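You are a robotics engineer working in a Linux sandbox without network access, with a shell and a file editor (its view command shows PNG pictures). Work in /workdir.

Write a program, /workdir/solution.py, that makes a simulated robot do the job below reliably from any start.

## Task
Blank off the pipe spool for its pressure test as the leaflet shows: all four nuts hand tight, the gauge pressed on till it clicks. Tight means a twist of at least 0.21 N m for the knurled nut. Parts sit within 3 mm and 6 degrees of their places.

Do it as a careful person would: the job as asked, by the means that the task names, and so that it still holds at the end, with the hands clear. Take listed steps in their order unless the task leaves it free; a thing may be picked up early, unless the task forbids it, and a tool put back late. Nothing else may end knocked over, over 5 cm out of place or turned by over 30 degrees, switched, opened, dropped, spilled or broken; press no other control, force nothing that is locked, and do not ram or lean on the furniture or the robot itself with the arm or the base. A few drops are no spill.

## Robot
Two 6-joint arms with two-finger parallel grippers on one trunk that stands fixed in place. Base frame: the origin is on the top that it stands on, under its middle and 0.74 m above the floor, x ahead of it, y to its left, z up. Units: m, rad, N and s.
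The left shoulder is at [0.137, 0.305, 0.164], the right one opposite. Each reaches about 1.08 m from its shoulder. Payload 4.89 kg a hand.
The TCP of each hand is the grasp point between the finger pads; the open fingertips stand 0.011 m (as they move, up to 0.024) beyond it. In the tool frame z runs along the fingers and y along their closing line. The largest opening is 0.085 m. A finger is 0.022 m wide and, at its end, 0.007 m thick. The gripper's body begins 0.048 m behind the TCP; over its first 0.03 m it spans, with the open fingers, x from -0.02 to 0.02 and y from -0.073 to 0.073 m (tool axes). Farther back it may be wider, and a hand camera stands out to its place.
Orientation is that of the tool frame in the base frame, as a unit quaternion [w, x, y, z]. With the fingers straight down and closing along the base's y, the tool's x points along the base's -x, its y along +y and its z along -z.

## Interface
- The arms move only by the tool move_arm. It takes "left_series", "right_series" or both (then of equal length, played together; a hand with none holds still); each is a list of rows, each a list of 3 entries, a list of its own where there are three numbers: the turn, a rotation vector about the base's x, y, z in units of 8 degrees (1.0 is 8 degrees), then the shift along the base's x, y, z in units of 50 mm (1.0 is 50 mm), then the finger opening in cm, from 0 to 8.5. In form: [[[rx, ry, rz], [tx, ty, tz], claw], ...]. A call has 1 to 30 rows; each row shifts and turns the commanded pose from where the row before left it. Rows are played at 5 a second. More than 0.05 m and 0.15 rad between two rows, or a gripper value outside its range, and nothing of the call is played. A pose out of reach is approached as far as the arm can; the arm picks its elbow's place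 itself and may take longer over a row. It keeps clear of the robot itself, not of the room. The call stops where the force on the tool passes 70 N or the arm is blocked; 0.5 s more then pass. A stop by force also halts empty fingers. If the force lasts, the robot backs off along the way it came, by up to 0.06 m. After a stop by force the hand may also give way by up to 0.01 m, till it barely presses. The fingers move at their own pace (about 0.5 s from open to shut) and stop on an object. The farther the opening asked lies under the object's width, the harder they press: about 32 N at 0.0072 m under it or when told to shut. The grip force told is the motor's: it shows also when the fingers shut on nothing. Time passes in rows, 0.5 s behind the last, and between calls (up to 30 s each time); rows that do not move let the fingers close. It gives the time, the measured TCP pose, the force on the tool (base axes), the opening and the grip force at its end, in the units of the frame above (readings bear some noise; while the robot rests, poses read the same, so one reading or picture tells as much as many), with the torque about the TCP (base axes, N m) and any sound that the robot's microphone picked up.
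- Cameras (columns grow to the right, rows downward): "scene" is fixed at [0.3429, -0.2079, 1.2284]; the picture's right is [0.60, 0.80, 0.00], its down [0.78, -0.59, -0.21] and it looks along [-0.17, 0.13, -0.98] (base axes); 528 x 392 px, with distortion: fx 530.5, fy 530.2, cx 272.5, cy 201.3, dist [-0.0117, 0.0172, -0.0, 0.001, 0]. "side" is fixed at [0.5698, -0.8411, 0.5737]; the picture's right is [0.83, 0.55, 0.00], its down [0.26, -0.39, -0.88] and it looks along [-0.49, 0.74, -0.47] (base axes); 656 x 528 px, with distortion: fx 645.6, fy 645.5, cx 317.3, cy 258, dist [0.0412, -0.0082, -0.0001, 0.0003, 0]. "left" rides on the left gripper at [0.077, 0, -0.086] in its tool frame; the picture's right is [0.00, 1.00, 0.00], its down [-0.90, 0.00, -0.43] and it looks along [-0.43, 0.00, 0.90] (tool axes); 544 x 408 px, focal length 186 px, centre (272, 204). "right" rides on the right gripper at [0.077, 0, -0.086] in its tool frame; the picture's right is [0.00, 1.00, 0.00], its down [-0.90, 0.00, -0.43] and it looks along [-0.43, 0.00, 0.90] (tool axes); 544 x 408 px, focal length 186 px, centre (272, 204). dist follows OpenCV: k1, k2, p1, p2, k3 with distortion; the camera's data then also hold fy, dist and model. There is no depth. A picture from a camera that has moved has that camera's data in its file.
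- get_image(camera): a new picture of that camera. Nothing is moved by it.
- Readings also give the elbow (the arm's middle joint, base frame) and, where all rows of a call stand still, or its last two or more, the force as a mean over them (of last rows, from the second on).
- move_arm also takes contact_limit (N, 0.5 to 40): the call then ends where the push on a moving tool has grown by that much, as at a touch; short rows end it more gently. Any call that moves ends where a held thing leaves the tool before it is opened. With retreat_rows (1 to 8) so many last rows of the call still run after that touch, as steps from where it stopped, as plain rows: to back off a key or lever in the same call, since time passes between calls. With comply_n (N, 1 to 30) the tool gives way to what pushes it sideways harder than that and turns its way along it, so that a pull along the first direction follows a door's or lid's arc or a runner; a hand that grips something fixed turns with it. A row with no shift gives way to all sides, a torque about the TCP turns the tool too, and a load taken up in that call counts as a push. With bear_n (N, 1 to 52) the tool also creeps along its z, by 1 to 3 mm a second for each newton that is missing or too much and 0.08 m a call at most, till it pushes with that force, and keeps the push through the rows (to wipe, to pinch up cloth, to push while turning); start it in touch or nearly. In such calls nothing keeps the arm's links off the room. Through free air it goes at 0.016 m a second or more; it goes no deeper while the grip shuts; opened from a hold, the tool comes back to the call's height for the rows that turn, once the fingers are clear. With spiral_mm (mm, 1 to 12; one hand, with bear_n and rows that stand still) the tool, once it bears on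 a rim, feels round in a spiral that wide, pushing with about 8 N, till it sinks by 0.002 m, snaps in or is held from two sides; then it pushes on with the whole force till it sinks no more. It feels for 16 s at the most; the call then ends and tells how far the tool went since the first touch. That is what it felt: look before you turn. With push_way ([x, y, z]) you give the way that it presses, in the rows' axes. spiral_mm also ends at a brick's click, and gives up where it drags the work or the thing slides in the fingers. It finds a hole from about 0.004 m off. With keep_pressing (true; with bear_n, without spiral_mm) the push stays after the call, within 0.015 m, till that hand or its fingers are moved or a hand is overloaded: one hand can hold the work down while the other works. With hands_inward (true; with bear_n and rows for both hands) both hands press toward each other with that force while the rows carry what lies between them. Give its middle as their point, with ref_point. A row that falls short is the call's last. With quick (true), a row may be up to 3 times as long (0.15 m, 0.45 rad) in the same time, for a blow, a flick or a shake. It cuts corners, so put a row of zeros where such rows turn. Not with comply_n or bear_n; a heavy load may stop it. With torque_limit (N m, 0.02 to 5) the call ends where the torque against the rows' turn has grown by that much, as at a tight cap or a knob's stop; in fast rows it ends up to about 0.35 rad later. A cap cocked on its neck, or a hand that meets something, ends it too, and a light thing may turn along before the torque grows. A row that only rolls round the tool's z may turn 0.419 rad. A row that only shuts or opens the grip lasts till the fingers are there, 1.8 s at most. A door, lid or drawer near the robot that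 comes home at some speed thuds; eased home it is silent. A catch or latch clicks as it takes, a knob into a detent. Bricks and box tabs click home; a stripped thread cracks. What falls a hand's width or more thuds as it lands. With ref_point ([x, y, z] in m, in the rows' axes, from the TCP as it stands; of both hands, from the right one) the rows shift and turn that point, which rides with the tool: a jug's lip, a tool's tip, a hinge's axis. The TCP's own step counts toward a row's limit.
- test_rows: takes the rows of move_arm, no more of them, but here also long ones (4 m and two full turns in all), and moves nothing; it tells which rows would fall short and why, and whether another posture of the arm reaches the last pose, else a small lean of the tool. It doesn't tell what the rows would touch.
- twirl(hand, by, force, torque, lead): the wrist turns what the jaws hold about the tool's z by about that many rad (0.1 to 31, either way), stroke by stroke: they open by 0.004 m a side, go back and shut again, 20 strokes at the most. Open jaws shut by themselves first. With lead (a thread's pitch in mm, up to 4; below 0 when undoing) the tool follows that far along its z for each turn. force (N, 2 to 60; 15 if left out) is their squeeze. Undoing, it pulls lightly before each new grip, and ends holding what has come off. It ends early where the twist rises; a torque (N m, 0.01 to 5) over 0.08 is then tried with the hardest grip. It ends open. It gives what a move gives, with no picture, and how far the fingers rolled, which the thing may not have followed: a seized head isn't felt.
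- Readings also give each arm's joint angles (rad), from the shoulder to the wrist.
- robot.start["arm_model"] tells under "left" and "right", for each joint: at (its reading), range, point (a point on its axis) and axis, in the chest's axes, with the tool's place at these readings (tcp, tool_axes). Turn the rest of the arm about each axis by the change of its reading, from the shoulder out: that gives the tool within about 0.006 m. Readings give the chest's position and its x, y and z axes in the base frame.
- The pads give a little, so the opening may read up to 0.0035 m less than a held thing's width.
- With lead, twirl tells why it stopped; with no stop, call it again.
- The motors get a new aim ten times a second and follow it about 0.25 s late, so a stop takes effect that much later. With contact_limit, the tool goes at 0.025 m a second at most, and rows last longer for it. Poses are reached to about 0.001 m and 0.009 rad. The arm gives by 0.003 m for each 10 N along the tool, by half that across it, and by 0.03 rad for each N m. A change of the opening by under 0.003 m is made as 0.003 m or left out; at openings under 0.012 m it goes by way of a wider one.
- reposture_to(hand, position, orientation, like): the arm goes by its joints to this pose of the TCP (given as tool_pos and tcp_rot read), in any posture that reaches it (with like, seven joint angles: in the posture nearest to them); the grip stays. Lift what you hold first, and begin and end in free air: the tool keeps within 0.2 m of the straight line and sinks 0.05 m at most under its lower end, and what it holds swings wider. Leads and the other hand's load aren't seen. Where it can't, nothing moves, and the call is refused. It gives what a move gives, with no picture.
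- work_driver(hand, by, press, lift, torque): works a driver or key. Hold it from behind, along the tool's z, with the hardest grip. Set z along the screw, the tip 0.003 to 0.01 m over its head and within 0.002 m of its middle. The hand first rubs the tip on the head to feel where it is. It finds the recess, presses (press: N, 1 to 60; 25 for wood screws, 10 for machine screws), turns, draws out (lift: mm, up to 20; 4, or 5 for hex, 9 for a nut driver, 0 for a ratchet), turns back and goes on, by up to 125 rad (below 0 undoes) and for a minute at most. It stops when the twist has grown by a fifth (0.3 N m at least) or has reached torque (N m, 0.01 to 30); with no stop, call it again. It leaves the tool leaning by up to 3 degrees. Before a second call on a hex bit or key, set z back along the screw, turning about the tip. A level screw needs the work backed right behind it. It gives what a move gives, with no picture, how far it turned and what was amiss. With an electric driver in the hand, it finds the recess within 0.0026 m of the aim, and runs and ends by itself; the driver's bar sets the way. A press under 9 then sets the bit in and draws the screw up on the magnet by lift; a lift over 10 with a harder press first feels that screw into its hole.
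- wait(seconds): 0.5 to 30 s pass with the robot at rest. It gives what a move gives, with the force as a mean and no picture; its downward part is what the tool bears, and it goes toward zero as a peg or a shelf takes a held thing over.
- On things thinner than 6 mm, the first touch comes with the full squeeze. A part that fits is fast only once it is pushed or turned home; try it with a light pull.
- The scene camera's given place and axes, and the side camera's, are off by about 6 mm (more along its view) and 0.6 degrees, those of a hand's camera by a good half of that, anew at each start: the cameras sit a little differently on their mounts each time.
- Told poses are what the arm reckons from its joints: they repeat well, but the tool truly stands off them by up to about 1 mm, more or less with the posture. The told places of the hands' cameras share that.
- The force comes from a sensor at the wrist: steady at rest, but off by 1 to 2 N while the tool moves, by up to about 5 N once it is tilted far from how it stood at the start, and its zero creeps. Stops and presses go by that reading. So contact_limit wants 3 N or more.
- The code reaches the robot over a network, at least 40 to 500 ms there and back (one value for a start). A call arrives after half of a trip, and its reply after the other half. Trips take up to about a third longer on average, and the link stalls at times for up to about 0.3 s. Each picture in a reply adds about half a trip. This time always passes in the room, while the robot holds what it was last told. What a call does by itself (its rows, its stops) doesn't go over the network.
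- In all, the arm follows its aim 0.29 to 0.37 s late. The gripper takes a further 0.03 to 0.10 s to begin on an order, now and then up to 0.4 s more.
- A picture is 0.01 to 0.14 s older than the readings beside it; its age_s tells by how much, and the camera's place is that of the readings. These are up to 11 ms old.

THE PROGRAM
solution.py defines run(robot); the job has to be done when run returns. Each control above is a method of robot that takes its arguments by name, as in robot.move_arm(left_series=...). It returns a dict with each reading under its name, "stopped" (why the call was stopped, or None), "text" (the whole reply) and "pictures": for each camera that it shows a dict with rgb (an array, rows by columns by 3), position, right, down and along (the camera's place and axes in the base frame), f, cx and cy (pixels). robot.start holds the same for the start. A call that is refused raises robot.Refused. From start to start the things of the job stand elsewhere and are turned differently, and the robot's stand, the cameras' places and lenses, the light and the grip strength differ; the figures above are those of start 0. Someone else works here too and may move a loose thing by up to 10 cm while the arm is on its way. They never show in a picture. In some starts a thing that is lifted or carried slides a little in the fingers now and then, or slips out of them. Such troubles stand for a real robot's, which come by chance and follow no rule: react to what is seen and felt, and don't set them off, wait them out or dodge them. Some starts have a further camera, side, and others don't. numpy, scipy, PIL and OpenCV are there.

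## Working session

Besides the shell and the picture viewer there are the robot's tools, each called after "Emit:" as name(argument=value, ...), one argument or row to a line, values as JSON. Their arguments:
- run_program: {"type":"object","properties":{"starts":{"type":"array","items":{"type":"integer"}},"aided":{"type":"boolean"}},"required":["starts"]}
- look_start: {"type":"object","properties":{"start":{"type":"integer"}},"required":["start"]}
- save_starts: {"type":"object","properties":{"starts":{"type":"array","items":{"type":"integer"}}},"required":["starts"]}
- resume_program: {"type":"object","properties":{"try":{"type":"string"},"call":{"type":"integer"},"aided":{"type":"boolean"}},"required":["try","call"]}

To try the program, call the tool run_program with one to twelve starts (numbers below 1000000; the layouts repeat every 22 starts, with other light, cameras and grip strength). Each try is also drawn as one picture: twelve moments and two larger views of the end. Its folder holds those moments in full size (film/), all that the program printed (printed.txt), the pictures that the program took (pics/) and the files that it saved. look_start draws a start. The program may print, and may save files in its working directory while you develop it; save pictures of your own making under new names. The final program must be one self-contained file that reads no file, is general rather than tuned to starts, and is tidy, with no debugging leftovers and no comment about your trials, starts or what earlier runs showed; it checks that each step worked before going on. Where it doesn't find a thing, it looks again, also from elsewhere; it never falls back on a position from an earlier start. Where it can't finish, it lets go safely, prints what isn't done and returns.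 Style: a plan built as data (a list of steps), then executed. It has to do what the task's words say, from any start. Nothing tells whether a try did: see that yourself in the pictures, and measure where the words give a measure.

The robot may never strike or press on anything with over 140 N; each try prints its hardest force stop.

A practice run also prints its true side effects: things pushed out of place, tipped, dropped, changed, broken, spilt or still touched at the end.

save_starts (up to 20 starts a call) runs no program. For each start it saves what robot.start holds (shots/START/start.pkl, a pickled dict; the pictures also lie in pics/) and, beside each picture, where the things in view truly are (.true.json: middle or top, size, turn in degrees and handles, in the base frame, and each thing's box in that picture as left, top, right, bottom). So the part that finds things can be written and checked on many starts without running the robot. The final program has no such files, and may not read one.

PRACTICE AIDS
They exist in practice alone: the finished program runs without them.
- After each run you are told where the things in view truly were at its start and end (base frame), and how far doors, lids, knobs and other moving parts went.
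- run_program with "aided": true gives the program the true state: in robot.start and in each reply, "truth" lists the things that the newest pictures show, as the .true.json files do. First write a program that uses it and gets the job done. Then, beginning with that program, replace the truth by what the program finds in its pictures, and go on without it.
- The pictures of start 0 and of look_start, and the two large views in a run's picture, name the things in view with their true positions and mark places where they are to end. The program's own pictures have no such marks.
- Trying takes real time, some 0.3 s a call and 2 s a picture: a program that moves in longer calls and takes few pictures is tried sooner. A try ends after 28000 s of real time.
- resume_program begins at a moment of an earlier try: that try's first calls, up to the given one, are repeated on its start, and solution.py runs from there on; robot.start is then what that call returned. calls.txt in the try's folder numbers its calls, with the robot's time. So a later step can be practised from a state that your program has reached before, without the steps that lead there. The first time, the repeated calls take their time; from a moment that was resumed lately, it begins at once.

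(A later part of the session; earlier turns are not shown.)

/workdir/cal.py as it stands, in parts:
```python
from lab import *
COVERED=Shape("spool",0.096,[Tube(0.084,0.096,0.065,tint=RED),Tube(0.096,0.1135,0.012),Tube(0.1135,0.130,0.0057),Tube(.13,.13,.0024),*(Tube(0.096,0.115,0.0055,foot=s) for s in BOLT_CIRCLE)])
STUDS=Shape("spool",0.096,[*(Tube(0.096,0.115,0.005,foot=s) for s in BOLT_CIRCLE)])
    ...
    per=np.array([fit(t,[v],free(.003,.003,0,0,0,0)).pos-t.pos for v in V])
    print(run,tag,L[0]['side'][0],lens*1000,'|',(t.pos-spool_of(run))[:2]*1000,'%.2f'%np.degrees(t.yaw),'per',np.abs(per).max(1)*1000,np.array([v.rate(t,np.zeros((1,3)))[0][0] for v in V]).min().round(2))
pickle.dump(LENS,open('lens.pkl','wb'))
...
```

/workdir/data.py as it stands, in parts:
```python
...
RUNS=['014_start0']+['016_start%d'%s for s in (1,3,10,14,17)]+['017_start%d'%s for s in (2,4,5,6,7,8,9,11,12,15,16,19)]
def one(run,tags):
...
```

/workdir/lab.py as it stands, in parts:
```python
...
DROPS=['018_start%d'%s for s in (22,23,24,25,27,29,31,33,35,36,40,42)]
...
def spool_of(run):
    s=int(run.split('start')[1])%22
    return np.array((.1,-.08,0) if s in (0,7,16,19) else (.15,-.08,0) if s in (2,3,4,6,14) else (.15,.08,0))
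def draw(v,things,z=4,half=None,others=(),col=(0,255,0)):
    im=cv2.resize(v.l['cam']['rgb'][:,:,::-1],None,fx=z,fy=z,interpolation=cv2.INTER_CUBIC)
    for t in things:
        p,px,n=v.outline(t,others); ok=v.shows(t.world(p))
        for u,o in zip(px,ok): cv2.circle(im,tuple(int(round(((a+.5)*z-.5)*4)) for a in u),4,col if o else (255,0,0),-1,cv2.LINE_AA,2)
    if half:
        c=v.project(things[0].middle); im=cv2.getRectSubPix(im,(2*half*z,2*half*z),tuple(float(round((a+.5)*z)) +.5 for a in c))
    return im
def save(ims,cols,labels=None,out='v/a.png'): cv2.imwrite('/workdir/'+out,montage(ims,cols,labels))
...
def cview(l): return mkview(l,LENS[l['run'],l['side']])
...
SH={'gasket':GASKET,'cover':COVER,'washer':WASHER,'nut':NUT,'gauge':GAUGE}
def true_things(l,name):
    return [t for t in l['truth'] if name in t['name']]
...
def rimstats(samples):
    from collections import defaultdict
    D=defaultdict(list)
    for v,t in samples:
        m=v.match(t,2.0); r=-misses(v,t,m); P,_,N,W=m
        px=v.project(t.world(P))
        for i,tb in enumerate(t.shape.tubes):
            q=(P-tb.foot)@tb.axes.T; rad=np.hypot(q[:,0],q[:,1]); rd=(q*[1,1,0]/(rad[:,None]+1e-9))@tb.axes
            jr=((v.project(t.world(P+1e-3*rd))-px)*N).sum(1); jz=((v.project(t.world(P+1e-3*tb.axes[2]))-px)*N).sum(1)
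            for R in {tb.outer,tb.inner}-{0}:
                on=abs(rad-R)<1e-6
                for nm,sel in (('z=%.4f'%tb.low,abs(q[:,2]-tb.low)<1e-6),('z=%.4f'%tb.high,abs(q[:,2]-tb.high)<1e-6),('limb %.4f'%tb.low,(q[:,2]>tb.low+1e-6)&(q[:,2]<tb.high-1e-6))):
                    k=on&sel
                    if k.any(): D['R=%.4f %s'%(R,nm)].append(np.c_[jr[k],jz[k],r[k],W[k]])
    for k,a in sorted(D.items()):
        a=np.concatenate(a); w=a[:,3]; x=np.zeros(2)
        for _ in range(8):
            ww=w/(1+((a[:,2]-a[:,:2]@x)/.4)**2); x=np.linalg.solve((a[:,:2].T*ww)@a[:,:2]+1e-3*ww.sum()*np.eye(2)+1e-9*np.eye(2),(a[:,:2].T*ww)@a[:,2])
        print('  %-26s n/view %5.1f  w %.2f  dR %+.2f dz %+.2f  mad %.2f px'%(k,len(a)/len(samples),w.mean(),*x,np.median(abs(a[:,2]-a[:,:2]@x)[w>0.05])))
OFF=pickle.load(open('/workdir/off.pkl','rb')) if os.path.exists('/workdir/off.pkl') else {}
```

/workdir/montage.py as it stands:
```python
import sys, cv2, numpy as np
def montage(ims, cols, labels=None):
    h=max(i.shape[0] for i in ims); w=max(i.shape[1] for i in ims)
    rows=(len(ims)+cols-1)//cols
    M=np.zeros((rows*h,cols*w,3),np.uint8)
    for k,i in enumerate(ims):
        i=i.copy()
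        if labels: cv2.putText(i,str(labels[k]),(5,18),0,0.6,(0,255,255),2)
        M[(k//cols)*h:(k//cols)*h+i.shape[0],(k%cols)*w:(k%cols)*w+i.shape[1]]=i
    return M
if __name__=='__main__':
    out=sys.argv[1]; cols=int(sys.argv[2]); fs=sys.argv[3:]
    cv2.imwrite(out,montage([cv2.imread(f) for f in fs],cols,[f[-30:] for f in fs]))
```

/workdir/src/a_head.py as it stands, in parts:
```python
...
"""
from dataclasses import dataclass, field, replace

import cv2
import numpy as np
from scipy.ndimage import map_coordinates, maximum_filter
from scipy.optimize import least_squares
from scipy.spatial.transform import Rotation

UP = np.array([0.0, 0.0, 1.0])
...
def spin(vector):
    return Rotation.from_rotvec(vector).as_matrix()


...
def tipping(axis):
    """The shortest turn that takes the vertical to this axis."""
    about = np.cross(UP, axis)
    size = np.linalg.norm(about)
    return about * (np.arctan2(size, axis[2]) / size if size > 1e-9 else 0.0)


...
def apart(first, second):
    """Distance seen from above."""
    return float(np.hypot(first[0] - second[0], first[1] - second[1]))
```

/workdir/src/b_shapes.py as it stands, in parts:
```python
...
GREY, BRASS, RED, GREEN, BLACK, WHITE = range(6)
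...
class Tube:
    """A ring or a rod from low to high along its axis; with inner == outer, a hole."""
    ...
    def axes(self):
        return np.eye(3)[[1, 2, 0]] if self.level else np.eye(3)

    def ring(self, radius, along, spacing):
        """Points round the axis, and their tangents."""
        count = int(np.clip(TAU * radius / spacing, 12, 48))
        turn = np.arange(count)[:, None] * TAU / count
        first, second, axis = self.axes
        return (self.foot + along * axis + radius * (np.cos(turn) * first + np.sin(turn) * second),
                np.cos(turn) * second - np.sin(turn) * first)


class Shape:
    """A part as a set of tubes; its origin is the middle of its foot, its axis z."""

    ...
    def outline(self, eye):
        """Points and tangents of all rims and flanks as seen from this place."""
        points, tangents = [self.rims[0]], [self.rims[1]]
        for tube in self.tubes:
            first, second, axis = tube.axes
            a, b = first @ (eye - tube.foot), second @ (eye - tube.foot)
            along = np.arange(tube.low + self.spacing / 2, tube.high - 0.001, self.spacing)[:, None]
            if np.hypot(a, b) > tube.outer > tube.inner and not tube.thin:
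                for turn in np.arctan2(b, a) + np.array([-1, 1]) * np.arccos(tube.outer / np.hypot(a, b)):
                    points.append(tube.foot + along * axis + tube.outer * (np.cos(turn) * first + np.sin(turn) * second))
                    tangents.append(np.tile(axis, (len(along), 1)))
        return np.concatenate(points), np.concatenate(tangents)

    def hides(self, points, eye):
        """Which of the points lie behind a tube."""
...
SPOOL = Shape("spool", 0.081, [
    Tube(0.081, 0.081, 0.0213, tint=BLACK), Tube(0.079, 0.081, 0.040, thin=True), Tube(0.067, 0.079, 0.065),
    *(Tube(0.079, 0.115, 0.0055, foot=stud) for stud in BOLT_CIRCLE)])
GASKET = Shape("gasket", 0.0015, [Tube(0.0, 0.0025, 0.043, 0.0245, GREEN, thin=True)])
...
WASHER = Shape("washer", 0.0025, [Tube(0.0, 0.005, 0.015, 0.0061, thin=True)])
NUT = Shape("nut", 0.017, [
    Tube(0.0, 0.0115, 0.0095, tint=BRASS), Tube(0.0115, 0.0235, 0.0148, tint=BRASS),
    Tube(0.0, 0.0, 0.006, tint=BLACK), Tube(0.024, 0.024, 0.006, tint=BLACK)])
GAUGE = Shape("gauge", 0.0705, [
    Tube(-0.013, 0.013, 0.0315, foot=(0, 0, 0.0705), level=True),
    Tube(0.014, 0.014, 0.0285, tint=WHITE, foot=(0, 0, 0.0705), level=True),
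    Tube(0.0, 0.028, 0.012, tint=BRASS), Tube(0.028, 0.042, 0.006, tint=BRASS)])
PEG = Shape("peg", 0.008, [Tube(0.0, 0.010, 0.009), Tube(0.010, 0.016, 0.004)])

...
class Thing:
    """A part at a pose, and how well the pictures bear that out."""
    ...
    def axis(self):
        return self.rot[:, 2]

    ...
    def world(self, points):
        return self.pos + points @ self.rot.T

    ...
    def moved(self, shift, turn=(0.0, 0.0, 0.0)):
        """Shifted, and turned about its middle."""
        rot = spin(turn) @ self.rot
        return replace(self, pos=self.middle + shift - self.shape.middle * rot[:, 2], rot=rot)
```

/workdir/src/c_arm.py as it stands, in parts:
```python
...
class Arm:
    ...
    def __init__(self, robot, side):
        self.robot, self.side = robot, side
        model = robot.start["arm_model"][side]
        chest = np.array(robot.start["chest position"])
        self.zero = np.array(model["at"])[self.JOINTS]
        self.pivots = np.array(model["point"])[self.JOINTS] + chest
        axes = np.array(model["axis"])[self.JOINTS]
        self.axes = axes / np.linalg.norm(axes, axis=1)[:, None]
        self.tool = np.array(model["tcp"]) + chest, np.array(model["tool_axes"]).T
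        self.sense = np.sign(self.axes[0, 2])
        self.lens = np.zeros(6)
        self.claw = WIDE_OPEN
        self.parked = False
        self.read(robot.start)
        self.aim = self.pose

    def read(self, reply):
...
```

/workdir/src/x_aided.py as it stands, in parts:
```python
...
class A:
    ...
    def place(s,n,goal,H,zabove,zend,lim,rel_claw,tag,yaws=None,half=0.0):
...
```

```bash
cd /workdir && python - <<'E'
s=open('src/b_shapes.py').read()
s=s.replace("Tube(0.079, 0.115, 0.0055, foot=stud)","Tube(0.080, 0.114, 0.0058, foot=stud)").replace("Tube(0.081, 0.081, 0.0213, tint=BLACK)","Tube(0.0813, 0.0813, 0.0211, tint=BLACK)")
a=s.index('GAUGE = '); b=s.index('PEG = ')
s=s[:a]+'''GAUGE = Shape("gauge", 0.0705, [
    Tube(-0.0128, 0.0128, 0.0307, foot=(0, 0, 0.0705), level=True),
    Tube(0.0139, 0.0139, 0.0282, tint=WHITE, foot=(0, 0, 0.0705), level=True),
    Tube(0.001, 0.030, 0.0118, tint=BRASS), Tube(0.030, 0.042, 0.006, tint=BRASS)])
'''+s[b:]
open('src/b_shapes.py','w').write(s)
s=open('cal.py').read()
s=s.replace("Tube(0.096,0.115,0.0055,foot=s)","Tube(0.096,0.114,0.0058,foot=s)")
open('cal.py','w').write(s)
E
cat > src/b_vision.py <<'E'


# ---------------------------------------------------------------- seeing

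HAND_ROW = 305          # below this row of a picture there is only the hand
EDGE_FLOOR = 0.05       # weaker edges fade out
LENS_SPREAD = np.array([0.004] * 3 + [0.006] * 3)
TILE = 0.08
NO_SHIFT = np.zeros((1, 3))


def ramp(value, low, high):
    return np.clip((value - low) / (high - low), 0, 1)


def sample(image, pixels, zoom=1):
    """The image at these pixels; zero outside it."""
    grid = ((pixels + 0.5) * zoom - 0.5).astype(np.float32).reshape(-1, *pixels.shape[-2:])
    values = cv2.remap(image, grid, None, cv2.INTER_LINEAR) if grid.size else np.zeros(0)
    return values.reshape(pixels.shape[:-1] + image.shape[2:])


def doubled(normals):
    x, y = normals.T
    return np.stack([x * x - y * y, 2 * x * y], axis=1)


def lattice(low, high, step):
    xs, ys = (np.arange(a, b + step / 2, step) for a, b in zip(low[:2], high[:2]))
    return np.array([(x, y, 0.0) for x in xs for y in ys])


def freedom(*sizes):
    """Likely shifts along, and turns about, the base's axes."""
    return np.diag(sizes)[np.array(sizes) > 0]


class View:
    """A hand camera's picture, as maps of edges and of colours."""

    def __init__(self, picture, lens, hand):
        self.told_eye = np.array(picture["position"], float)
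        self.told_axes = np.array([picture[name] for name in ("right", "down", "along")], float)
        self.focal, self.centre = picture["f"], np.array([picture["cx"], picture["cy"]]) - 0.5
        self.correct(lens)
        rgb = np.asarray(picture["rgb"][:HAND_ROW], np.float32) + 4
        self.edges, self.ridges = self.edge_maps(rgb)
        self.colours = self.colour_maps(rgb)
        self.screen = np.full(rgb.shape[:2], 2.0, np.float32)      # the depth of what stands in the way
        for centre, radius in zip(hand[:, :3], hand[:, 3]):
            if self.depth(centre) > 0.045:
                self.cover(centre + (radius + 0.001) * Tube(0, 0, 1).ring(1, 0, 0.5)[0] @ self.axes)

    def correct(self, lens):
        """Allow for the camera sitting shifted and turned on its mount."""
        self.eye = self.told_eye + lens[:3] @ self.told_axes
        self.axes = spin(lens[3:]) @ self.told_axes

    def cover(self, points):
        shade = np.full_like(self.screen, 2.0)
        cv2.fillConvexPoly(shade, cv2.convexHull(self.project(points).round().astype(np.int32)),
                           float(self.depth(points).mean()))
        self.screen = np.minimum(self.screen, shade)

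    def behind(self, things):
        """The same view, knowing that these things hide what lies behind them."""
        view = copy(self)
        for thing in things:
            for tube in thing.shape.tubes:
                points = thing.world(tube.hull(0.001))
                if tube.low < tube.high and view.depth(points).min() > 0.02:
                    view.cover(points)
        return view

    @staticmethod
    def edge_maps(rgb):
        """Edge energy by doubled direction: as it is, and relative to the strongest edge near by."""
        fine = cv2.resize(np.sqrt(rgb / np.median(rgb)), None, fx=2, fy=2, interpolation=cv2.INTER_CUBIC)
        fine = cv2.GaussianBlur(fine, (0, 0), 1.0)
        dx, dy = (cv2.Sobel(fine, -1, *order, scale=0.25) for order in ((1, 0), (0, 1)))
        xx, yy, xy = (np.einsum("ijk,ijk->ij", a, b) for a, b in ((dx, dx), (dy, dy), (dx, dy)))
        edges = np.dstack([xx - yy, 2 * xy])
        return edges, edges / (cv2.dilate(xx + yy, np.ones((5, 5))) + EDGE_FLOOR ** 2)[..., None]

    @staticmethod
    def colour_maps(rgb):
        """How well each pixel fits each tint, with the grey bench as the measure."""
        pixels = rgb[::4, ::4].reshape(-1, 3)
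        plain = pixels[(pixels.min(1) > 0.7 * pixels.max(1)) & (pixels.sum(1) > np.median(pixels.sum(1)))]
        balanced = cv2.GaussianBlur(rgb, (0, 0), 0.7) / np.median(plain if len(plain) > 99 else pixels, axis=0)
        r, g, b = np.moveaxis(balanced, 2, 0)
        top, least = np.maximum(np.maximum(r, g), b), np.minimum(np.minimum(r, g), b)
        grey = ramp(least / top, 0.6, 0.8)
        return [grey, ramp(b / r, 0.6, 0.35) * ramp(g / r, 0.42, 0.55) * ramp(g / r, 1.05, 0.95),
                ramp(np.maximum(g, b) / r, 0.7, 0.5), ramp(g / np.maximum(r, b), 1.05, 1.2),
                ramp(top, 0.55, 0.3), grey * ramp(least, 0.6, 0.9)]

    def depth(self, points):
        return (points - self.eye) @ self.axes[2]

    def project(self, points):
        local = (points - self.eye) @ self.axes.T
        return self.centre + self.focal * local[..., :2] / np.maximum(local[..., 2:], 0.01)

    def locate(self, points, shifts=NO_SHIFT):
        """The pixels of the points for each shift, and whether nothing stands before them."""
        local = (((points - self.eye) @ self.axes.T).astype(np.float32)
                 + (shifts @ self.axes.T).astype(np.float32)[:, None])
        pixels = self.centre.astype(np.float32) + self.focal * local[..., :2] / np.maximum(local[..., 2:], 0.01)
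        return pixels, sample(self.screen, pixels) > np.maximum(local[..., 2], 0.01)

    def outline(self, thing):
        """The outline that the thing turns to the camera: points in its own frame, and normals."""
        points, tangents = thing.shape.outline(thing.local(self.eye))
        along = self.project(thing.world(points + 1e-4 * tangents)) - self.project(thing.world(points))
        return points, along[:, ::-1] * [1, -1] / (np.linalg.norm(along, axis=1)[:, None] + 1e-12)

    def evidence(self, thing, shifts):
        """For each shift: the fit of the edges, their share in view, and the same for the colours."""
        points, normals = self.outline(thing)
        skin, tints = thing.shape.facing(thing.local(self.eye))
        some = slice(None, None, 1 if len(shifts) == 1 else len(points) // 70 + 1)
        pixels, free = self.locate(thing.world(points[some]), shifts)
        fits = np.einsum("spk,pk->sp", sample(self.ridges, pixels, 2), doubled(normals[some]).astype(np.float32))
        some = slice(None, None, 1 if len(shifts) == 1 else len(skin) // 30 + 1)
        pixels, clear = self.locate(thing.world(skin[some]), shifts)
        tinted = np.zeros(clear.shape)
        for tint in set(tints[some]):
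            tinted[:, tints[some] == tint] = sample(self.colours[tint], pixels[:, tints[some] == tint])
        return np.array([(fits * free).mean(1), free.mean(1), (tinted * clear).mean(1), clear.mean(1)])

    def match(self, thing, reach):
        """Outline points with the nearest good edge of each: points, pixels, normals, weights."""
        points, normals = self.outline(thing)
        (pixels,), (free,) = self.locate(thing.world(points))
        steps = np.arange(-reach - 0.5, reach + 0.6, 0.5)
        energy = (sample(self.edges, pixels[:, None] + steps[:, None] * normals[:, None], 2)
                  * doubled(normals)[:, None]).sum(-1)
        strength = np.sqrt(np.maximum(energy, 0))
        before, here, after = strength[:, :-2], strength[:, 1:-1], strength[:, 2:]
        worth = (here > before) * (here >= after) * here / (here + EDGE_FLOOR)
        best = np.arange(len(points)), (worth * np.exp(-(steps[1:-1] / reach) ** 2)).argmax(1)
        bend = np.minimum(before[best] - 2 * here[best] + after[best], -1e-9)
        offsets = steps[1:-1][best[1]] + np.clip(0.25 * (before[best] - after[best]) / bend, -0.3, 0.3)
        return points, pixels + offsets[:, None] * normals, normals, worth[best] ** 2 * free


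def rate(thing, views, shifts=NO_SHIFT):
    """How well the pictures bear the thing out, from 0 to 1, for each shift of it."""
    edges, in_view, colours, bare = sum(view.evidence(thing, shifts) for view in views) / len(views)
    return edges / (in_view + 0.05) * colours / (bare + 0.05) * ramp(in_view, 0.1, 0.45)


def descend(posed, views, matches, guess, reach):
    """A few robust Gauss-Newton steps; each unknown is counted in units of its likely size."""
    def misses(amounts):
        thing = posed(amounts)
        return np.concatenate([((view.project(thing.world(points)) - pixels) * normals).sum(1)
                               for view, (points, pixels, normals, _) in zip(views, matches)])

    weights = np.concatenate([match[3] for match in matches])
    for _ in range(3):
        miss = misses(guess)
        slope = np.array([(misses(guess + step) - miss) / 1e-3 for step in 1e-3 * np.eye(len(guess))])
        pull = slope * weights / (1 + (miss / (0.25 * reach)) ** 2)
        guess = guess - np.linalg.solve(pull @ slope.T + np.eye(len(guess)), pull @ miss + guess)
    return guess


def fit(thing, views, ways, reaches=(3.0, 2.0, 1.5, 1.5)):
    """Lay the thing's outline on the edges.  Each row of ways is a likely shift and turn."""
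    def posed(amounts):
        change = amounts @ ways
        return thing.moved(change[:3], change[3:])

    guess = np.zeros(len(ways))
    for reach in reaches:
        guess = descend(posed, views, [view.match(posed(guess), reach) for view in views], guess, reach)
    return replace(posed(guess), score=float(rate(posed(guess), views)[0]))


def search(rests, views, low, high, tries=20):
    """The things that the views show between these corners, best first, starting from these poses."""
    peaks = []
    counts = np.ceil((np.array(high[:2]) - low[:2]) / TILE)
    size = (np.array(high[:2]) - low[:2]) / counts
    shifts = lattice(-size / 2, size / 2, 0.002)
    for tile in lattice((0.5, 0.5), counts - 0.5, 1.0):
        for rest in rests:
            thing = rest.moved(np.append(low[:2] + tile[:2] * size, 0.0))
            scores = rate(thing, views, shifts).reshape(len(np.unique(shifts[:, 0])), -1)
            for index in np.flatnonzero((scores == maximum_filter(scores, 11)) & (scores > 0.05)):
                peaks.append((scores.flat[index], thing, shifts[index]))
    tried = []
    for _, thing, shift in sorted(peaks, key=lambda peak: -peak[0]):
        if sum(apart(thing.middle + shift, other.middle) < 0.012 for other in tried) < 4:
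            tried.append(thing.moved(shift))
        if len(tried) == tries:
            break
    found = []
    for thing in sorted((settled(thing, views) for thing in tried), key=lambda thing: -thing.score):
        if all(apart(thing.middle, other.middle) > 0.015 for other in found):
            found.append(thing)
    return found


def settled(thing, views):
    """The best pose near this one; what is nearly level is taken as level."""
    loose = fit(thing, views, freedom(0.003, 0.003, 0.004, 0.15, 0.15, 0.1))
    pole = loose.axis * np.sign(loose.axis[2])
    level = fit(loose.moved(np.zeros(3), -tipping(pole)), views, freedom(0.003, 0.003, 0.004, 0, 0, 0.1))
    return level if pole[2] > 0.97 and level.score > 0.93 * loose.score else loose


def nudged(thing, view, span=0.012):
    """The thing where this one picture shows it, if that is near by."""
    shifts = lattice((-span, -span), (span, span), 0.001)
    return fit(thing.moved(shifts[rate(thing, [view], shifts).argmax()]), [view],
               freedom(0.003, 0.003, 0.004, 0.01, 0.01, 0.03))


def calibrate(spool, views):
    """From several views of the spool: how the camera sits on its mount, and the spool's place."""
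    def posed(amounts):
        for view in views:
            view.correct(amounts[:6] * LENS_SPREAD)
        return spool.moved(np.append(0.01 * amounts[6:8], 0.0), UP * 0.05 * amounts[8])

    guess = np.zeros(9)
    seen = [nudged(posed(guess), view) for view in views]
    for reach in (9.0, 4.0, 2.0, 1.5):
        guess = descend(posed, views, [view.match(thing, 1.5) for view, thing in zip(views, seen)], guess, reach)
        seen = [posed(guess)] * len(views)
    return guess[:6] * LENS_SPREAD, replace(seen[0], score=float(rate(seen[0], views)[0]))


def resting(shape, heights, tilts=(0,), turns=(0,), twists=(0,)):
    """Poses at the origin: the middle at each height, tilted (degrees) toward each turn, twisted before."""
    poses = []
    for height, tilt, twist in product(heights, tilts, twists):
        for turn in turns if tilt % 180 or twist == twists[0] else ():
            rot = Rotation.from_euler("zyz", [twist, tilt, turn], degrees=True).as_matrix()
            poses.append(Thing(shape, UP * height - shape.middle * rot[:, 2], rot))
    return poses
E
python - <<'E'
s=open('src/b_shapes.py').read()
s=s.replace('''                np.cos(turn) * second - np.sin(turn) * first)
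''','''                np.cos(turn) * second - np.sin(turn) * first)

    def hull(self, margin=0.0):
        return np.concatenate([self.ring(self.outer + margin, along, 0.01)[0] for along in (self.low, self.high)])
''')
s=s.replace('''        """Points and tangents of all rims and flanks as seen from this place."""''','''        """Points and tangents of the rims and flanks that are seen from this place."""''')
s=s.replace('''        return np.concatenate(points), np.concatenate(tangents)
''','''        points, tangents = np.concatenate(points), np.concatenate(tangents)
        seen = ~self.hides(points, eye)
        return points[seen], tangents[seen]

    def facing(self, eye):
        """Points of the surface that are seen from this place, and their tints."""
        seen = ~self.hides(self.skin, eye)
        return self.skin[seen], self.tints[seen]
''')
open('src/b_shapes.py','w').write(s)
s=open('src/a_head.py').read()
s=s.replace("from dataclasses import dataclass, field, replace\n","from copy import copy\nfrom dataclasses import dataclass, field, replace\nfrom itertools import product\n").replace("from scipy.ndimage import map_coordinates, maximum_filter\nfrom scipy.optimize import least_squares\n","from scipy.ndimage import maximum_filter\n")
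open('src/a_head.py','w').write(s)
s=open('lab.py').read()
s=s.replace("p,px,n=v.outline(t,others); ok=v.shows(t.world(p))","p,n=v.outline(t); (px,),(ok,)=v.locate(t.world(p))").replace("r=-misses(v,t,m); P,_,N,W=m","P,PX,N,W=m; r=((PX-v.project(t.world(P)))*N).sum(1)")
open('lab.py','w').write(s)
s=open('cal.py').read()
s=s.replace("np.array([v.rate(t,np.zeros((1,3)))[0][0] for v in V]).min().round(2)","np.array([rate(t,[v])[0] for v in V]).min().round(2)")
open('cal.py','w').write(s)
E
python cal.py > cal.txt; tail -19 cal.txt;  python e.py | grep -E "mean|^\[|0.030|0.028|0.0118"
```

```text
018_start42 cal r [-0.95 -2.55 -3.37  4.84  4.43 -1.65] | [-0.28  0.48] -0.14 per [0.28 0.11 0.08 0.15 0.24 0.09] 0.32
018_start42 calb l [-3.88  2.4   7.86  0.32 -2.62 -4.66] | [0.44 0.25] 0.04 per [0.21 0.27 0.09 0.15 0.12 0.18] 0.32
  R=0.0024 z=0.1300          n/view  24.0  w 0.76  dR -0.02 dz +0.85  mad 0.27 px
  R=0.0057 limb 0.1135       n/view  10.0  w 0.48  dR +0.16 dz +0.00  mad 0.40 px
  R=0.0057 z=0.1135          n/view   6.8  w 0.50  dR +0.18 dz +1.34  mad 0.24 px
  R=0.0057 z=0.1300          n/view  12.0  w 0.63  dR -0.46 dz +0.66  mad 0.38 px
  R=0.0058 limb 0.0960       n/view  48.0  w 0.71  dR +0.40 dz +0.00  mad 0.39 px
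  R=0.0058 z=0.0960          n/view  27.1  w 0.68  dR +0.17 dz -0.88  mad 0.35 px
  R=0.0058 z=0.1140          n/view  48.0  w 0.62  dR -0.38 dz +0.20  mad 0.46 px
  R=0.0120 limb 0.0960       n/view  10.0  w 0.66  dR +0.09 dz -0.00  mad 0.28 px
  R=0.0120 z=0.0960          n/view  12.9  w 0.55  dR +0.22 dz +0.67  mad 0.17 px
  R=0.0120 z=0.1135          n/view  21.1  w 0.70  dR +0.27 dz +0.20  mad 0.25 px
  R=0.0650 limb 0.0840       n/view   8.0  w 0.54  dR -0.11 dz +0.00  mad 0.22 px
  R=0.0650 z=0.0840          n/view  12.7  w 0.50  dR -0.25 dz +2.51  mad 0.36 px
  R=0.0650 z=0.0960          n/view  46.2  w 0.61  dR +0.00 dz +0.07  mad 0.23 px
cal left 9 [-0.22  0.89 -0.26 -0.07  1.61 -0.5 ] [1.54 1.75 3.77 3.97 3.42 4.02]
cal right 9 [ 0.47 -1.15 -1.42  1.21  2.88  0.74] [2.06 2.2  4.83 2.41 2.95 1.32]
calb left 9 [-0.33  0.13 -0.51  1.    0.48 -1.46] [1.76 3.12 4.   2.73 2.73 2.79]
calb right 9 [-1.27 -0.71 -2.   -1.49  0.7  -0.2 ] [2.3  2.55 2.46 2.73 1.84 1.45]
[ 0.2  -0.35 -1.21  0.45  1.52 -0.75] [2.14 2.43 3.93 2.91 2.76 2.66]
gasket 18 mean [-0.06  0.06  0.59] sd [0.34 0.32 0.38] max [0.59 0.64 1.2 ]
cover 18 mean [0.13 0.15 0.32] sd [0.46 0.32 0.33] max [1.16 0.73 1.06]
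washer 30 mean [-0.02 -0.13 -0.12] sd [0.39 0.4  0.84] max [0.96 0.84 2.08]
nut 26 mean [-0.16  0.06 -0.55] sd [0.54 0.42 0.71] max [1.19 1.11 1.81]
gauge 13 mean [-0.84  0.39 -0.96] sd [0.56 0.37 0.81] max [1.78 0.99 1.9 ]
  R=0.0118 limb 0.0010       n/view   7.4  w 0.28  dR +0.36 dz +0.00  mad 0.26 px
  R=0.0118 z=0.0010          n/view  12.2  w 0.55  dR -0.11 dz +0.69  mad 0.24 px
  R=0.0118 z=0.0300          n/view   5.5  w 0.60  dR -0.13 dz +3.86  mad 0.53 px
  R=0.0282 z=0.0139          n/view  89.2  w 0.75  dR -0.22 dz -0.17  mad 0.38 px
  R=0.0307 limb -0.0128      n/view  16.0  w 0.36  dR -0.03 dz -0.00  mad 0.40 px
  R=0.0307 z=-0.0128         n/view  25.1  w 0.45  dR -0.52 dz +0.04  mad 0.38 px
  R=0.0307 z=0.0128          n/view  46.1  w 0.59  dR +0.08 dz -0.18  mad 0.49 px
```

```bash
cd /workdir && sed -i 's/Tube(0.0139, 0.0139, 0.0282,/Tube(0.0139, 0.0139, 0.028,/; s/Tube(0.001, 0.030, 0.0118, tint=BRASS), Tube(0.030, 0.042/Tube(0.0015, 0.034, 0.012, tint=BRASS), Tube(0.034, 0.042/; s/Tube(-0.0128, 0.0128, 0.0307/Tube(-0.0128, 0.0128, 0.0305/' src/b_shapes.py && cat > e.py <<'E'
from lab import *
R={'washer':resting(WASHER,(.0025,.0105,.0205)),'nut':resting(NUT,(.025,)),'peg':resting(PEG,(.016,)),'gauge':resting(GAUGE,(.0785,),turns=(0,90,180,270))}
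SH['peg']=PEG
for run in RUNS[:]:
    L=one(run,['board']); 
    if len(L)<3: continue
    V=[cview(l) for l in L[:3:2]]; sg=np.sign(L[1]['pos'][1])
    low,high=np.array([-.05,min(0,sg*.4)]),np.array([.35,max(0,sg*.4)])
    out=run[4:]
    for name in ('gauge','washer','nut','peg'):
        t0=time.time(); F=search(R[name],V,low,high); dt=time.time()-t0
        if name=='gauge': V=[v.behind([F[0],Thing(SPOOL,spool_of(run))]) for v in V]
        T=[np.array(t['centre']) for t in true_things(L[1],name)]
        if name=='peg': T=[np.array([.073 if sg<0 else .177 if spool_of(run)[0]<.12 else .227,sg*y,0]) for y in (.087,.149,.211,.273)]; T=[p for p in T if all(apart(p,t['centre'])>.005 for t in true_things(L[1],'washer'))]
        good=[next((f.score for f in F if apart(f.middle,c)<.004),0) for c in T]
        bad=[f for f in F if all(apart(f.middle,c)>.004 for c in T)][:1]
        out+=' | %s %s bad %s %.1fs'%(name,np.array(good),[('%.2f'%b.score,(b.middle*1000).round().tolist()) for b in bad],dt)
    print(out.replace(' | ','\n    '))
E
time python e.py
```

```text
start0
    gauge [0.22] bad [('0.11', [36.0, 148.0, 80.0])] 2.3s
    washer [0.66 0.66 0.64 0.64] bad [('0.12', [314.0, 382.0, 20.0])] 1.2s
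    nut [0.19 0.19 0.22 0.22] bad [('0.06', [16.0, 17.0, 26.0])] 0.4s
    peg [] bad [('0.23', [176.0, 213.0, 16.0])] 0.7s
start1
    gauge [0.34] bad [('0.31', [326.0, -245.0, 78.0])] 2.2s
    washer [0.66 0.69 0.69 0.64] bad [('0.20', [312.0, -198.0, 3.0])] 1.2s
    nut [0.29 0.29 0.31 0.28] bad [('0.07', [16.0, -17.0, 28.0])] 0.6s
    peg [] bad [('0.23', [71.0, -85.0, 15.0])] 0.9s
start3
    gauge [0.25] bad [('0.21', [60.0, 188.0, 79.0])] 2.3s
    washer [0.74 0.55 0.76 0.71] bad [('0.15', [106.0, 374.0, 23.0])] 1.2s
    nut [0.21 0.25 0.27 0.22] bad [('0.07', [115.0, 392.0, 20.0])] 0.7s
    peg [0.18 0.27] bad [('0.28', [230.0, 212.0, 13.0])] 0.7s
start10
    gauge [0.33] bad [('0.21', [347.0, -75.0, 78.0])] 2.3s
    washer [0.58 0.56 0.52 0.56] bad [('0.14', [11.0, -12.0, 20.0])] 1.2s
    nut [0.26 0.21 0.27 0.18] bad [('0.06', [9.0, -12.0, 26.0])] 0.5s
    peg [0.36] bad [('0.23', [71.0, -84.0, 15.0])] 0.8s
start14
    gauge [0.27] bad [('0.21', [59.0, 210.0, 79.0])] 2.1s
    washer [0.49 0.75 0.75 0.57] bad [('0.15', [-39.0, 21.0, 8.0])] 1.2s
    nut [0.22 0.27 0.27 0.24] bad [('0.06', [-6.0, 15.0, 24.0])] 0.6s
    peg [0.22 0.16] bad [('0.26', [228.0, 213.0, 16.0])] 0.7s
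start17
    gauge [0.4] bad [('0.15', [330.0, -109.0, 81.0])] 2.4s
    washer [0.74 0.73 0.75 0.71] bad [('0.18', [320.0, -134.0, 11.0])] 1.3s
    nut [0.26 0.26 0.36 0.25] bad [('0.07', [114.0, -379.0, 25.0])] 0.6s
    peg [] bad [('0.25', [74.0, -86.0, 16.0])] 0.7s
start2
    gauge [0.21] bad [('0.21', [61.0, 190.0, 79.0])] 2.4s
    washer [0.69 0.72 0.7  0.71] bad [('0.15', [106.0, 375.0, 23.0])] 1.2s
    nut [0.2  0.23 0.22 0.29] bad [('0.06', [11.0, 15.0, 26.0])] 0.5s
    peg [0.34] bad [('0.25', [227.0, 148.0, 17.0])] 0.7s
start4
    gauge [0.22] bad [('0.17', [60.0, 180.0, 79.0])] 2.2s
    washer [0.63 0.63 0.61 0.64] bad [('0.13', [10.0, 15.0, 22.0])] 1.3s
    nut [0.21 0.22 0.25 0.21] bad [('0.06', [15.0, 17.0, 26.0])] 0.5s
    peg [0.29] bad [('0.27', [229.0, 148.0, 13.0])] 0.7s
start5
    gauge [0.37] bad [('0.28', [339.0, -108.0, 79.0])] 2.2s
    washer [0.73 0.74 0.72 0.67] bad [('0.20', [324.0, -37.0, 20.0])] 1.3s
    nut [0.19 0.2  0.23 0.28] bad [('0.08', [16.0, -19.0, 26.0])] 0.5s
    peg [] bad [('0.24', [73.0, -89.0, 12.0])] 0.7s
start6
    gauge [0.23] bad [('0.21', [62.0, 188.0, 79.0])] 2.4s
    washer [0.74 0.74 0.75 0.72] bad [('0.15', [108.0, 374.0, 22.0])] 1.2s
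    nut [0.22 0.23 0.21 0.25] bad [('0.05', [17.0, 17.0, 28.0])] 0.6s
    peg [0.29] bad [('0.28', [231.0, 148.0, 13.0])] 0.7s
start7
    gauge [0.21] bad [('0.13', [36.0, 148.0, 80.0])] 2.3s
    washer [0.72 0.71 0.73 0.73] bad [('0.14', [109.0, 384.0, 3.0])] 1.2s
    nut [0.22 0.19 0.23 0.25] bad [('0.06', [15.0, 16.0, 27.0])] 0.6s
    peg [0.29] bad [('0.25', [176.0, 275.0, 18.0])] 0.7s
start8
    gauge [0.37] bad [('0.25', [318.0, -79.0, 77.0])] 2.3s
    washer [0.75 0.71 0.74 0.71] bad [('0.15', [334.0, -2.0, 11.0])] 1.2s
    nut [0.25 0.24 0.35 0.25] bad [('0.07', [-2.0, -17.0, 27.0])] 0.5s
    peg [0.38] bad [('0.25', [74.0, -86.0, 17.0])] 0.8s
start9
    gauge [0.36] bad [('0.30', [334.0, -283.0, 79.0])] 2.2s
    washer [0.73 0.75 0.74 0.71] bad [('0.26', [327.0, -111.0, 12.0])] 1.3s
    nut [0.24 0.21 0.28 0.38] bad [('0.06', [15.0, -16.0, 21.0])] 0.5s
    peg [] bad [('0.24', [72.0, -84.0, 14.0])] 0.7s
start11
    gauge [0.35] bad [('0.25', [330.0, -76.0, 78.0])] 2.2s
    washer [0.7  0.72 0.71 0.7 ] bad [('0.16', [303.0, -37.0, 20.0])] 1.3s
    nut [0.22 0.22 0.31 0.21] bad [('0.06', [5.0, -15.0, 27.0])] 0.5s
    peg [] bad [('0.24', [71.0, -85.0, 16.0])] 0.6s
start12
    gauge [0.35] bad [('0.13', [341.0, -9.0, 79.0])] 2.4s
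    washer [0.73 0.76 0.74 0.71] bad [('0.15', [-27.0, -12.0, 2.0])] 1.2s
    nut [0.22 0.17 0.16 0.24] bad [('0.06', [4.0, -14.0, 26.0])] 0.5s
    peg [] bad [('0.26', [70.0, -274.0, 16.0])] 0.6s
start15
    gauge [0.33] bad [('0.32', [346.0, -270.0, 78.0])] 2.4s
    washer [0.64 0.63 0.67 0.62] bad [('0.30', [351.0, -98.0, 2.0])] 1.2s
    nut [0.23 0.19 0.24 0.25] bad [('0.08', [199.0, -154.0, 27.0])] 0.5s
    peg [] bad [('0.23', [71.0, -86.0, 15.0])] 0.7s
start16
    gauge [0.22] bad [('0.10', [33.0, 138.0, 76.0])] 2.4s
    washer [0.42 0.4  0.68 0.38] bad [('0.14', [-46.0, 14.0, 2.0])] 1.2s
    nut [0.22 0.23 0.25 0.25] bad [('0.06', [16.0, 14.0, 25.0])] 0.5s
    peg [0.24 0.2  0.2 ] bad [('0.23', [175.0, 212.0, 17.0])] 0.7s
start19
    gauge [0.26] bad [('0.14', [31.0, 141.0, 74.0])] 2.4s
    washer [0.76 0.77 0.78 0.77] bad [('0.16', [107.0, 376.0, 22.0])] 1.2s
    nut [0.24 0.21 0.25 0.29] bad [('0.07', [14.0, 373.0, 22.0])] 0.6s
    peg [] bad [('0.27', [176.0, 213.0, 16.0])] 0.8s
real	1m28.339s
user	1m28.054s
sys	0m1.432s
```

```bash
cd /workdir && python - <<'E'
s=open('src/b_vision.py').read()
a=s.index('    def evidence('); b=s.index('    def match(')
s=s[:a]+'''    def evidence(self, thing, shifts):
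        """For each shift: support and weight of the edges in four directions, and of each tint."""
        points, normals = self.outline(thing)
        some = slice(None, None, 1 if len(shifts) == 1 else len(points) // 70 + 1)
        pixels, free = self.locate(thing.world(points[some]), shifts)
        ways = doubled(normals[some])
        fits = np.einsum("spk,pk->sp", sample(self.ridges, pixels, 2), ways.astype(np.float32))
        shares = (1 + np.hstack([ways, -ways])) / len(ways)
        skin, tints = thing.shape.facing(thing.local(self.eye))
        some = slice(None, None, 1 if len(shifts) == 1 else len(skin) // 40 + 1)
        pixels, clear = self.locate(thing.world(skin[some]), shifts)
        kinds = tints[some, None] == np.unique(thing.shape.tints)
        tinted = np.zeros(clear.shape)
        for tint in set(tints[some]):
            tinted[:, tints[some] == tint] = sample(self.colours[tint], pixels[:, tints[some] == tint])
        return (fits * free) @ shares, free @ shares, (tinted * clear) @ kinds, clear @ (1.0 * kinds)

'''+s[b:]
a=s.index('    edges, in_view, colours, bare'); b=s.index('def descend')
s=s[:a]+'''    edges, in_view, colours, bare = (sum(terms) for terms in zip(*(view.evidence(thing, shifts) for view in views)))
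    edge = edges / (in_view + 0.05)
    colour = ((colours + 0.5) / (bare + 1)).prod(1) ** (1 / bare.shape[1])
    return (0.75 * edge.min(1) + 0.25 * edge.mean(1)) * colour * ramp(in_view.mean(1) / len(views), 0.1, 0.45)


'''+s[b:]
open('src/b_vision.py','w').write(s)
E
cp e.py t_survey.py; cat > e.py <<'E'
from lab import *
S=[];N=[]
for run in DROPS:
    sg=-np.sign(spool_of(run)[1])
    P=[np.array([.073 if sg<0 else .177 if spool_of(run)[0]<.12 else .227,sg*y,0.008]) for y in (.087,.149,.211,.273)]
    L=one(run,lambda t:t.startswith('nut') and t[-3:] in('app','hov'))
    for a,h in zip(L,L[1:]):
        if a['tag'][:-3]!=h['tag'][:-3]: continue
        V=[cview(a),cview(h)]
        for p in P:
            if apart(p,h['pos'])<.07 and all(apart(p,t['centre'])>.03 for t in h['truth']):
                t=fit(Thing(PEG,p+OFF[run,h['side']][0]-spool_of(run)),V,free(.0002,.0002,0,0,0,0)); S+=[(v,t) for v in V]
        T=min(true_things(h,'nut'),key=lambda t:apart(t['centre'],h['pos']))
        if T['tilt'] in(90,180) and T in a['truth']:
            c=np.array(T['centre']); R=resting(NUT,[c[2]],[90],range(0,360,15)) if T['tilt']==90 else resting(NUT,[c[2]-.005],[180])
            F=search(R,V,c-.012,c+.012,4)
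            if F: N+=[(v,F[0]) for v in V]; print(run,T['tilt'],'%.0f %.2f'%(np.degrees(F[0].tilt),F[0].score),(F[0].pos+.012*F[0].axis-c)*1000)
print(len(S)); rimstats(S); print('lying');rimstats([s for s in N if s[1].tilt<2.3]); print('inv');rimstats([s for s in N if s[1].tilt>2.3])
save([draw(v,[t],6,23) for v,t in S[1:60:10]+[s for s in N if s[1].tilt<2.3][:6]+[s for s in N if s[1].tilt>2.3][:6]],6)
E
time python e.py
```

```text
018_start23 180 175 0.20 [-0.39  0.08  1.5 ]
018_start24 180 180 0.15 [ 0.15 -1.59  2.85]
018_start25 180 180 0.06 [ 1.47  0.58 -0.57]
018_start27 90 90 0.11 [ 0.22 -0.53  1.08]
018_start27 180 175 0.26 [-0.26 -0.06  0.98]
018_start29 180 175 0.23 [ 1.71 -0.42  2.73]
018_start29 180 180 0.23 [0.41 0.02 3.26]
018_start29 180 177 0.20 [ 0.95 -0.03  2.48]
018_start31 90 91 0.09 [ 0.81 -1.13  0.84]
018_start31 180 180 0.21 [-0.09  0.58  2.05]
018_start33 180 175 0.29 [-0.08  0.03  1.56]
018_start35 180 175 0.23 [-0.19  0.41  0.37]
018_start35 180 175 0.24 [ 0.15 -0.31  0.41]
018_start35 180 174 0.27 [ 0.36 -0.09 -1.13]
018_start36 180 180 0.26 [ 0.2  -0.17  2.94]
018_start36 180 180 0.19 [ 2.87 -0.48 -1.91]
018_start40 180 175 0.22 [0.21 0.2  0.65]
018_start40 180 180 0.16 [0.21 0.72 1.57]
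018_start40 180 180 0.21 [ 1.15 -0.22  1.37]
018_start42 180 176 0.26 [ 1.19  0.2  -0.1 ]
24
  R=0.0040 limb 0.0100       n/view   4.0  w 0.36  dR -0.74 dz -0.00  mad 0.48 px
  R=0.0040 z=0.0100          n/view   7.0  w 0.39  dR -0.03 dz -0.88  mad 0.62 px
  R=0.0040 z=0.0160          n/view  12.0  w 0.41  dR -0.54 dz +0.70  mad 0.50 px
  R=0.0090 limb 0.0000       n/view   6.0  w 0.52  dR +0.31 dz +0.00  mad 0.19 px
  R=0.0090 z=0.0000          n/view   9.5  w 0.63  dR +0.34 dz +1.52  mad 0.24 px
  R=0.0090 z=0.0100          n/view  18.0  w 0.55  dR +0.37 dz +0.12  mad 0.28 px
lying
  R=0.0060 z=0.0240          n/view  24.0  w 0.49  dR +0.78 dz +0.63  mad 0.44 px
  R=0.0095 limb 0.0000       n/view   5.0  w 0.41  dR -0.02 dz -0.00  mad 0.16 px
  R=0.0095 z=0.0000          n/view  10.8  w 0.43  dR -0.01 dz -0.03  mad 0.20 px
  R=0.0148 limb 0.0115       n/view   8.0  w 0.38  dR +0.09 dz +0.00  mad 0.37 px
  R=0.0148 z=0.0115          n/view  16.0  w 0.27  dR -0.26 dz -0.27  mad 0.39 px
  R=0.0148 z=0.0235          n/view  30.0  w 0.39  dR -0.14 dz -0.03  mad 0.31 px
inv
  R=0.0060 z=0.0000          n/view  24.0  w 0.77  dR +0.04 dz +0.67  mad 0.35 px
  R=0.0095 limb 0.0000       n/view   6.0  w 0.49  dR +1.13 dz +0.00  mad 0.37 px
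  R=0.0095 z=0.0000          n/view  19.0  w 0.55  dR +0.83 dz -0.18  mad 0.63 px
  R=0.0095 z=0.0115          n/view   9.9  w 0.63  dR +0.50 dz -1.52  mad 0.57 px
  R=0.0148 limb 0.0115       n/view   8.0  w 0.56  dR -0.10 dz -0.00  mad 0.27 px
  R=0.0148 z=0.0115          n/view  29.5  w 0.58  dR -0.18 dz -0.81  mad 0.36 px
  R=0.0148 z=0.0235          n/view  14.7  w 0.56  dR +0.01 dz -0.03  mad 0.26 px
real	0m6.119s
user	0m5.400s
sys	0m0.910s
```

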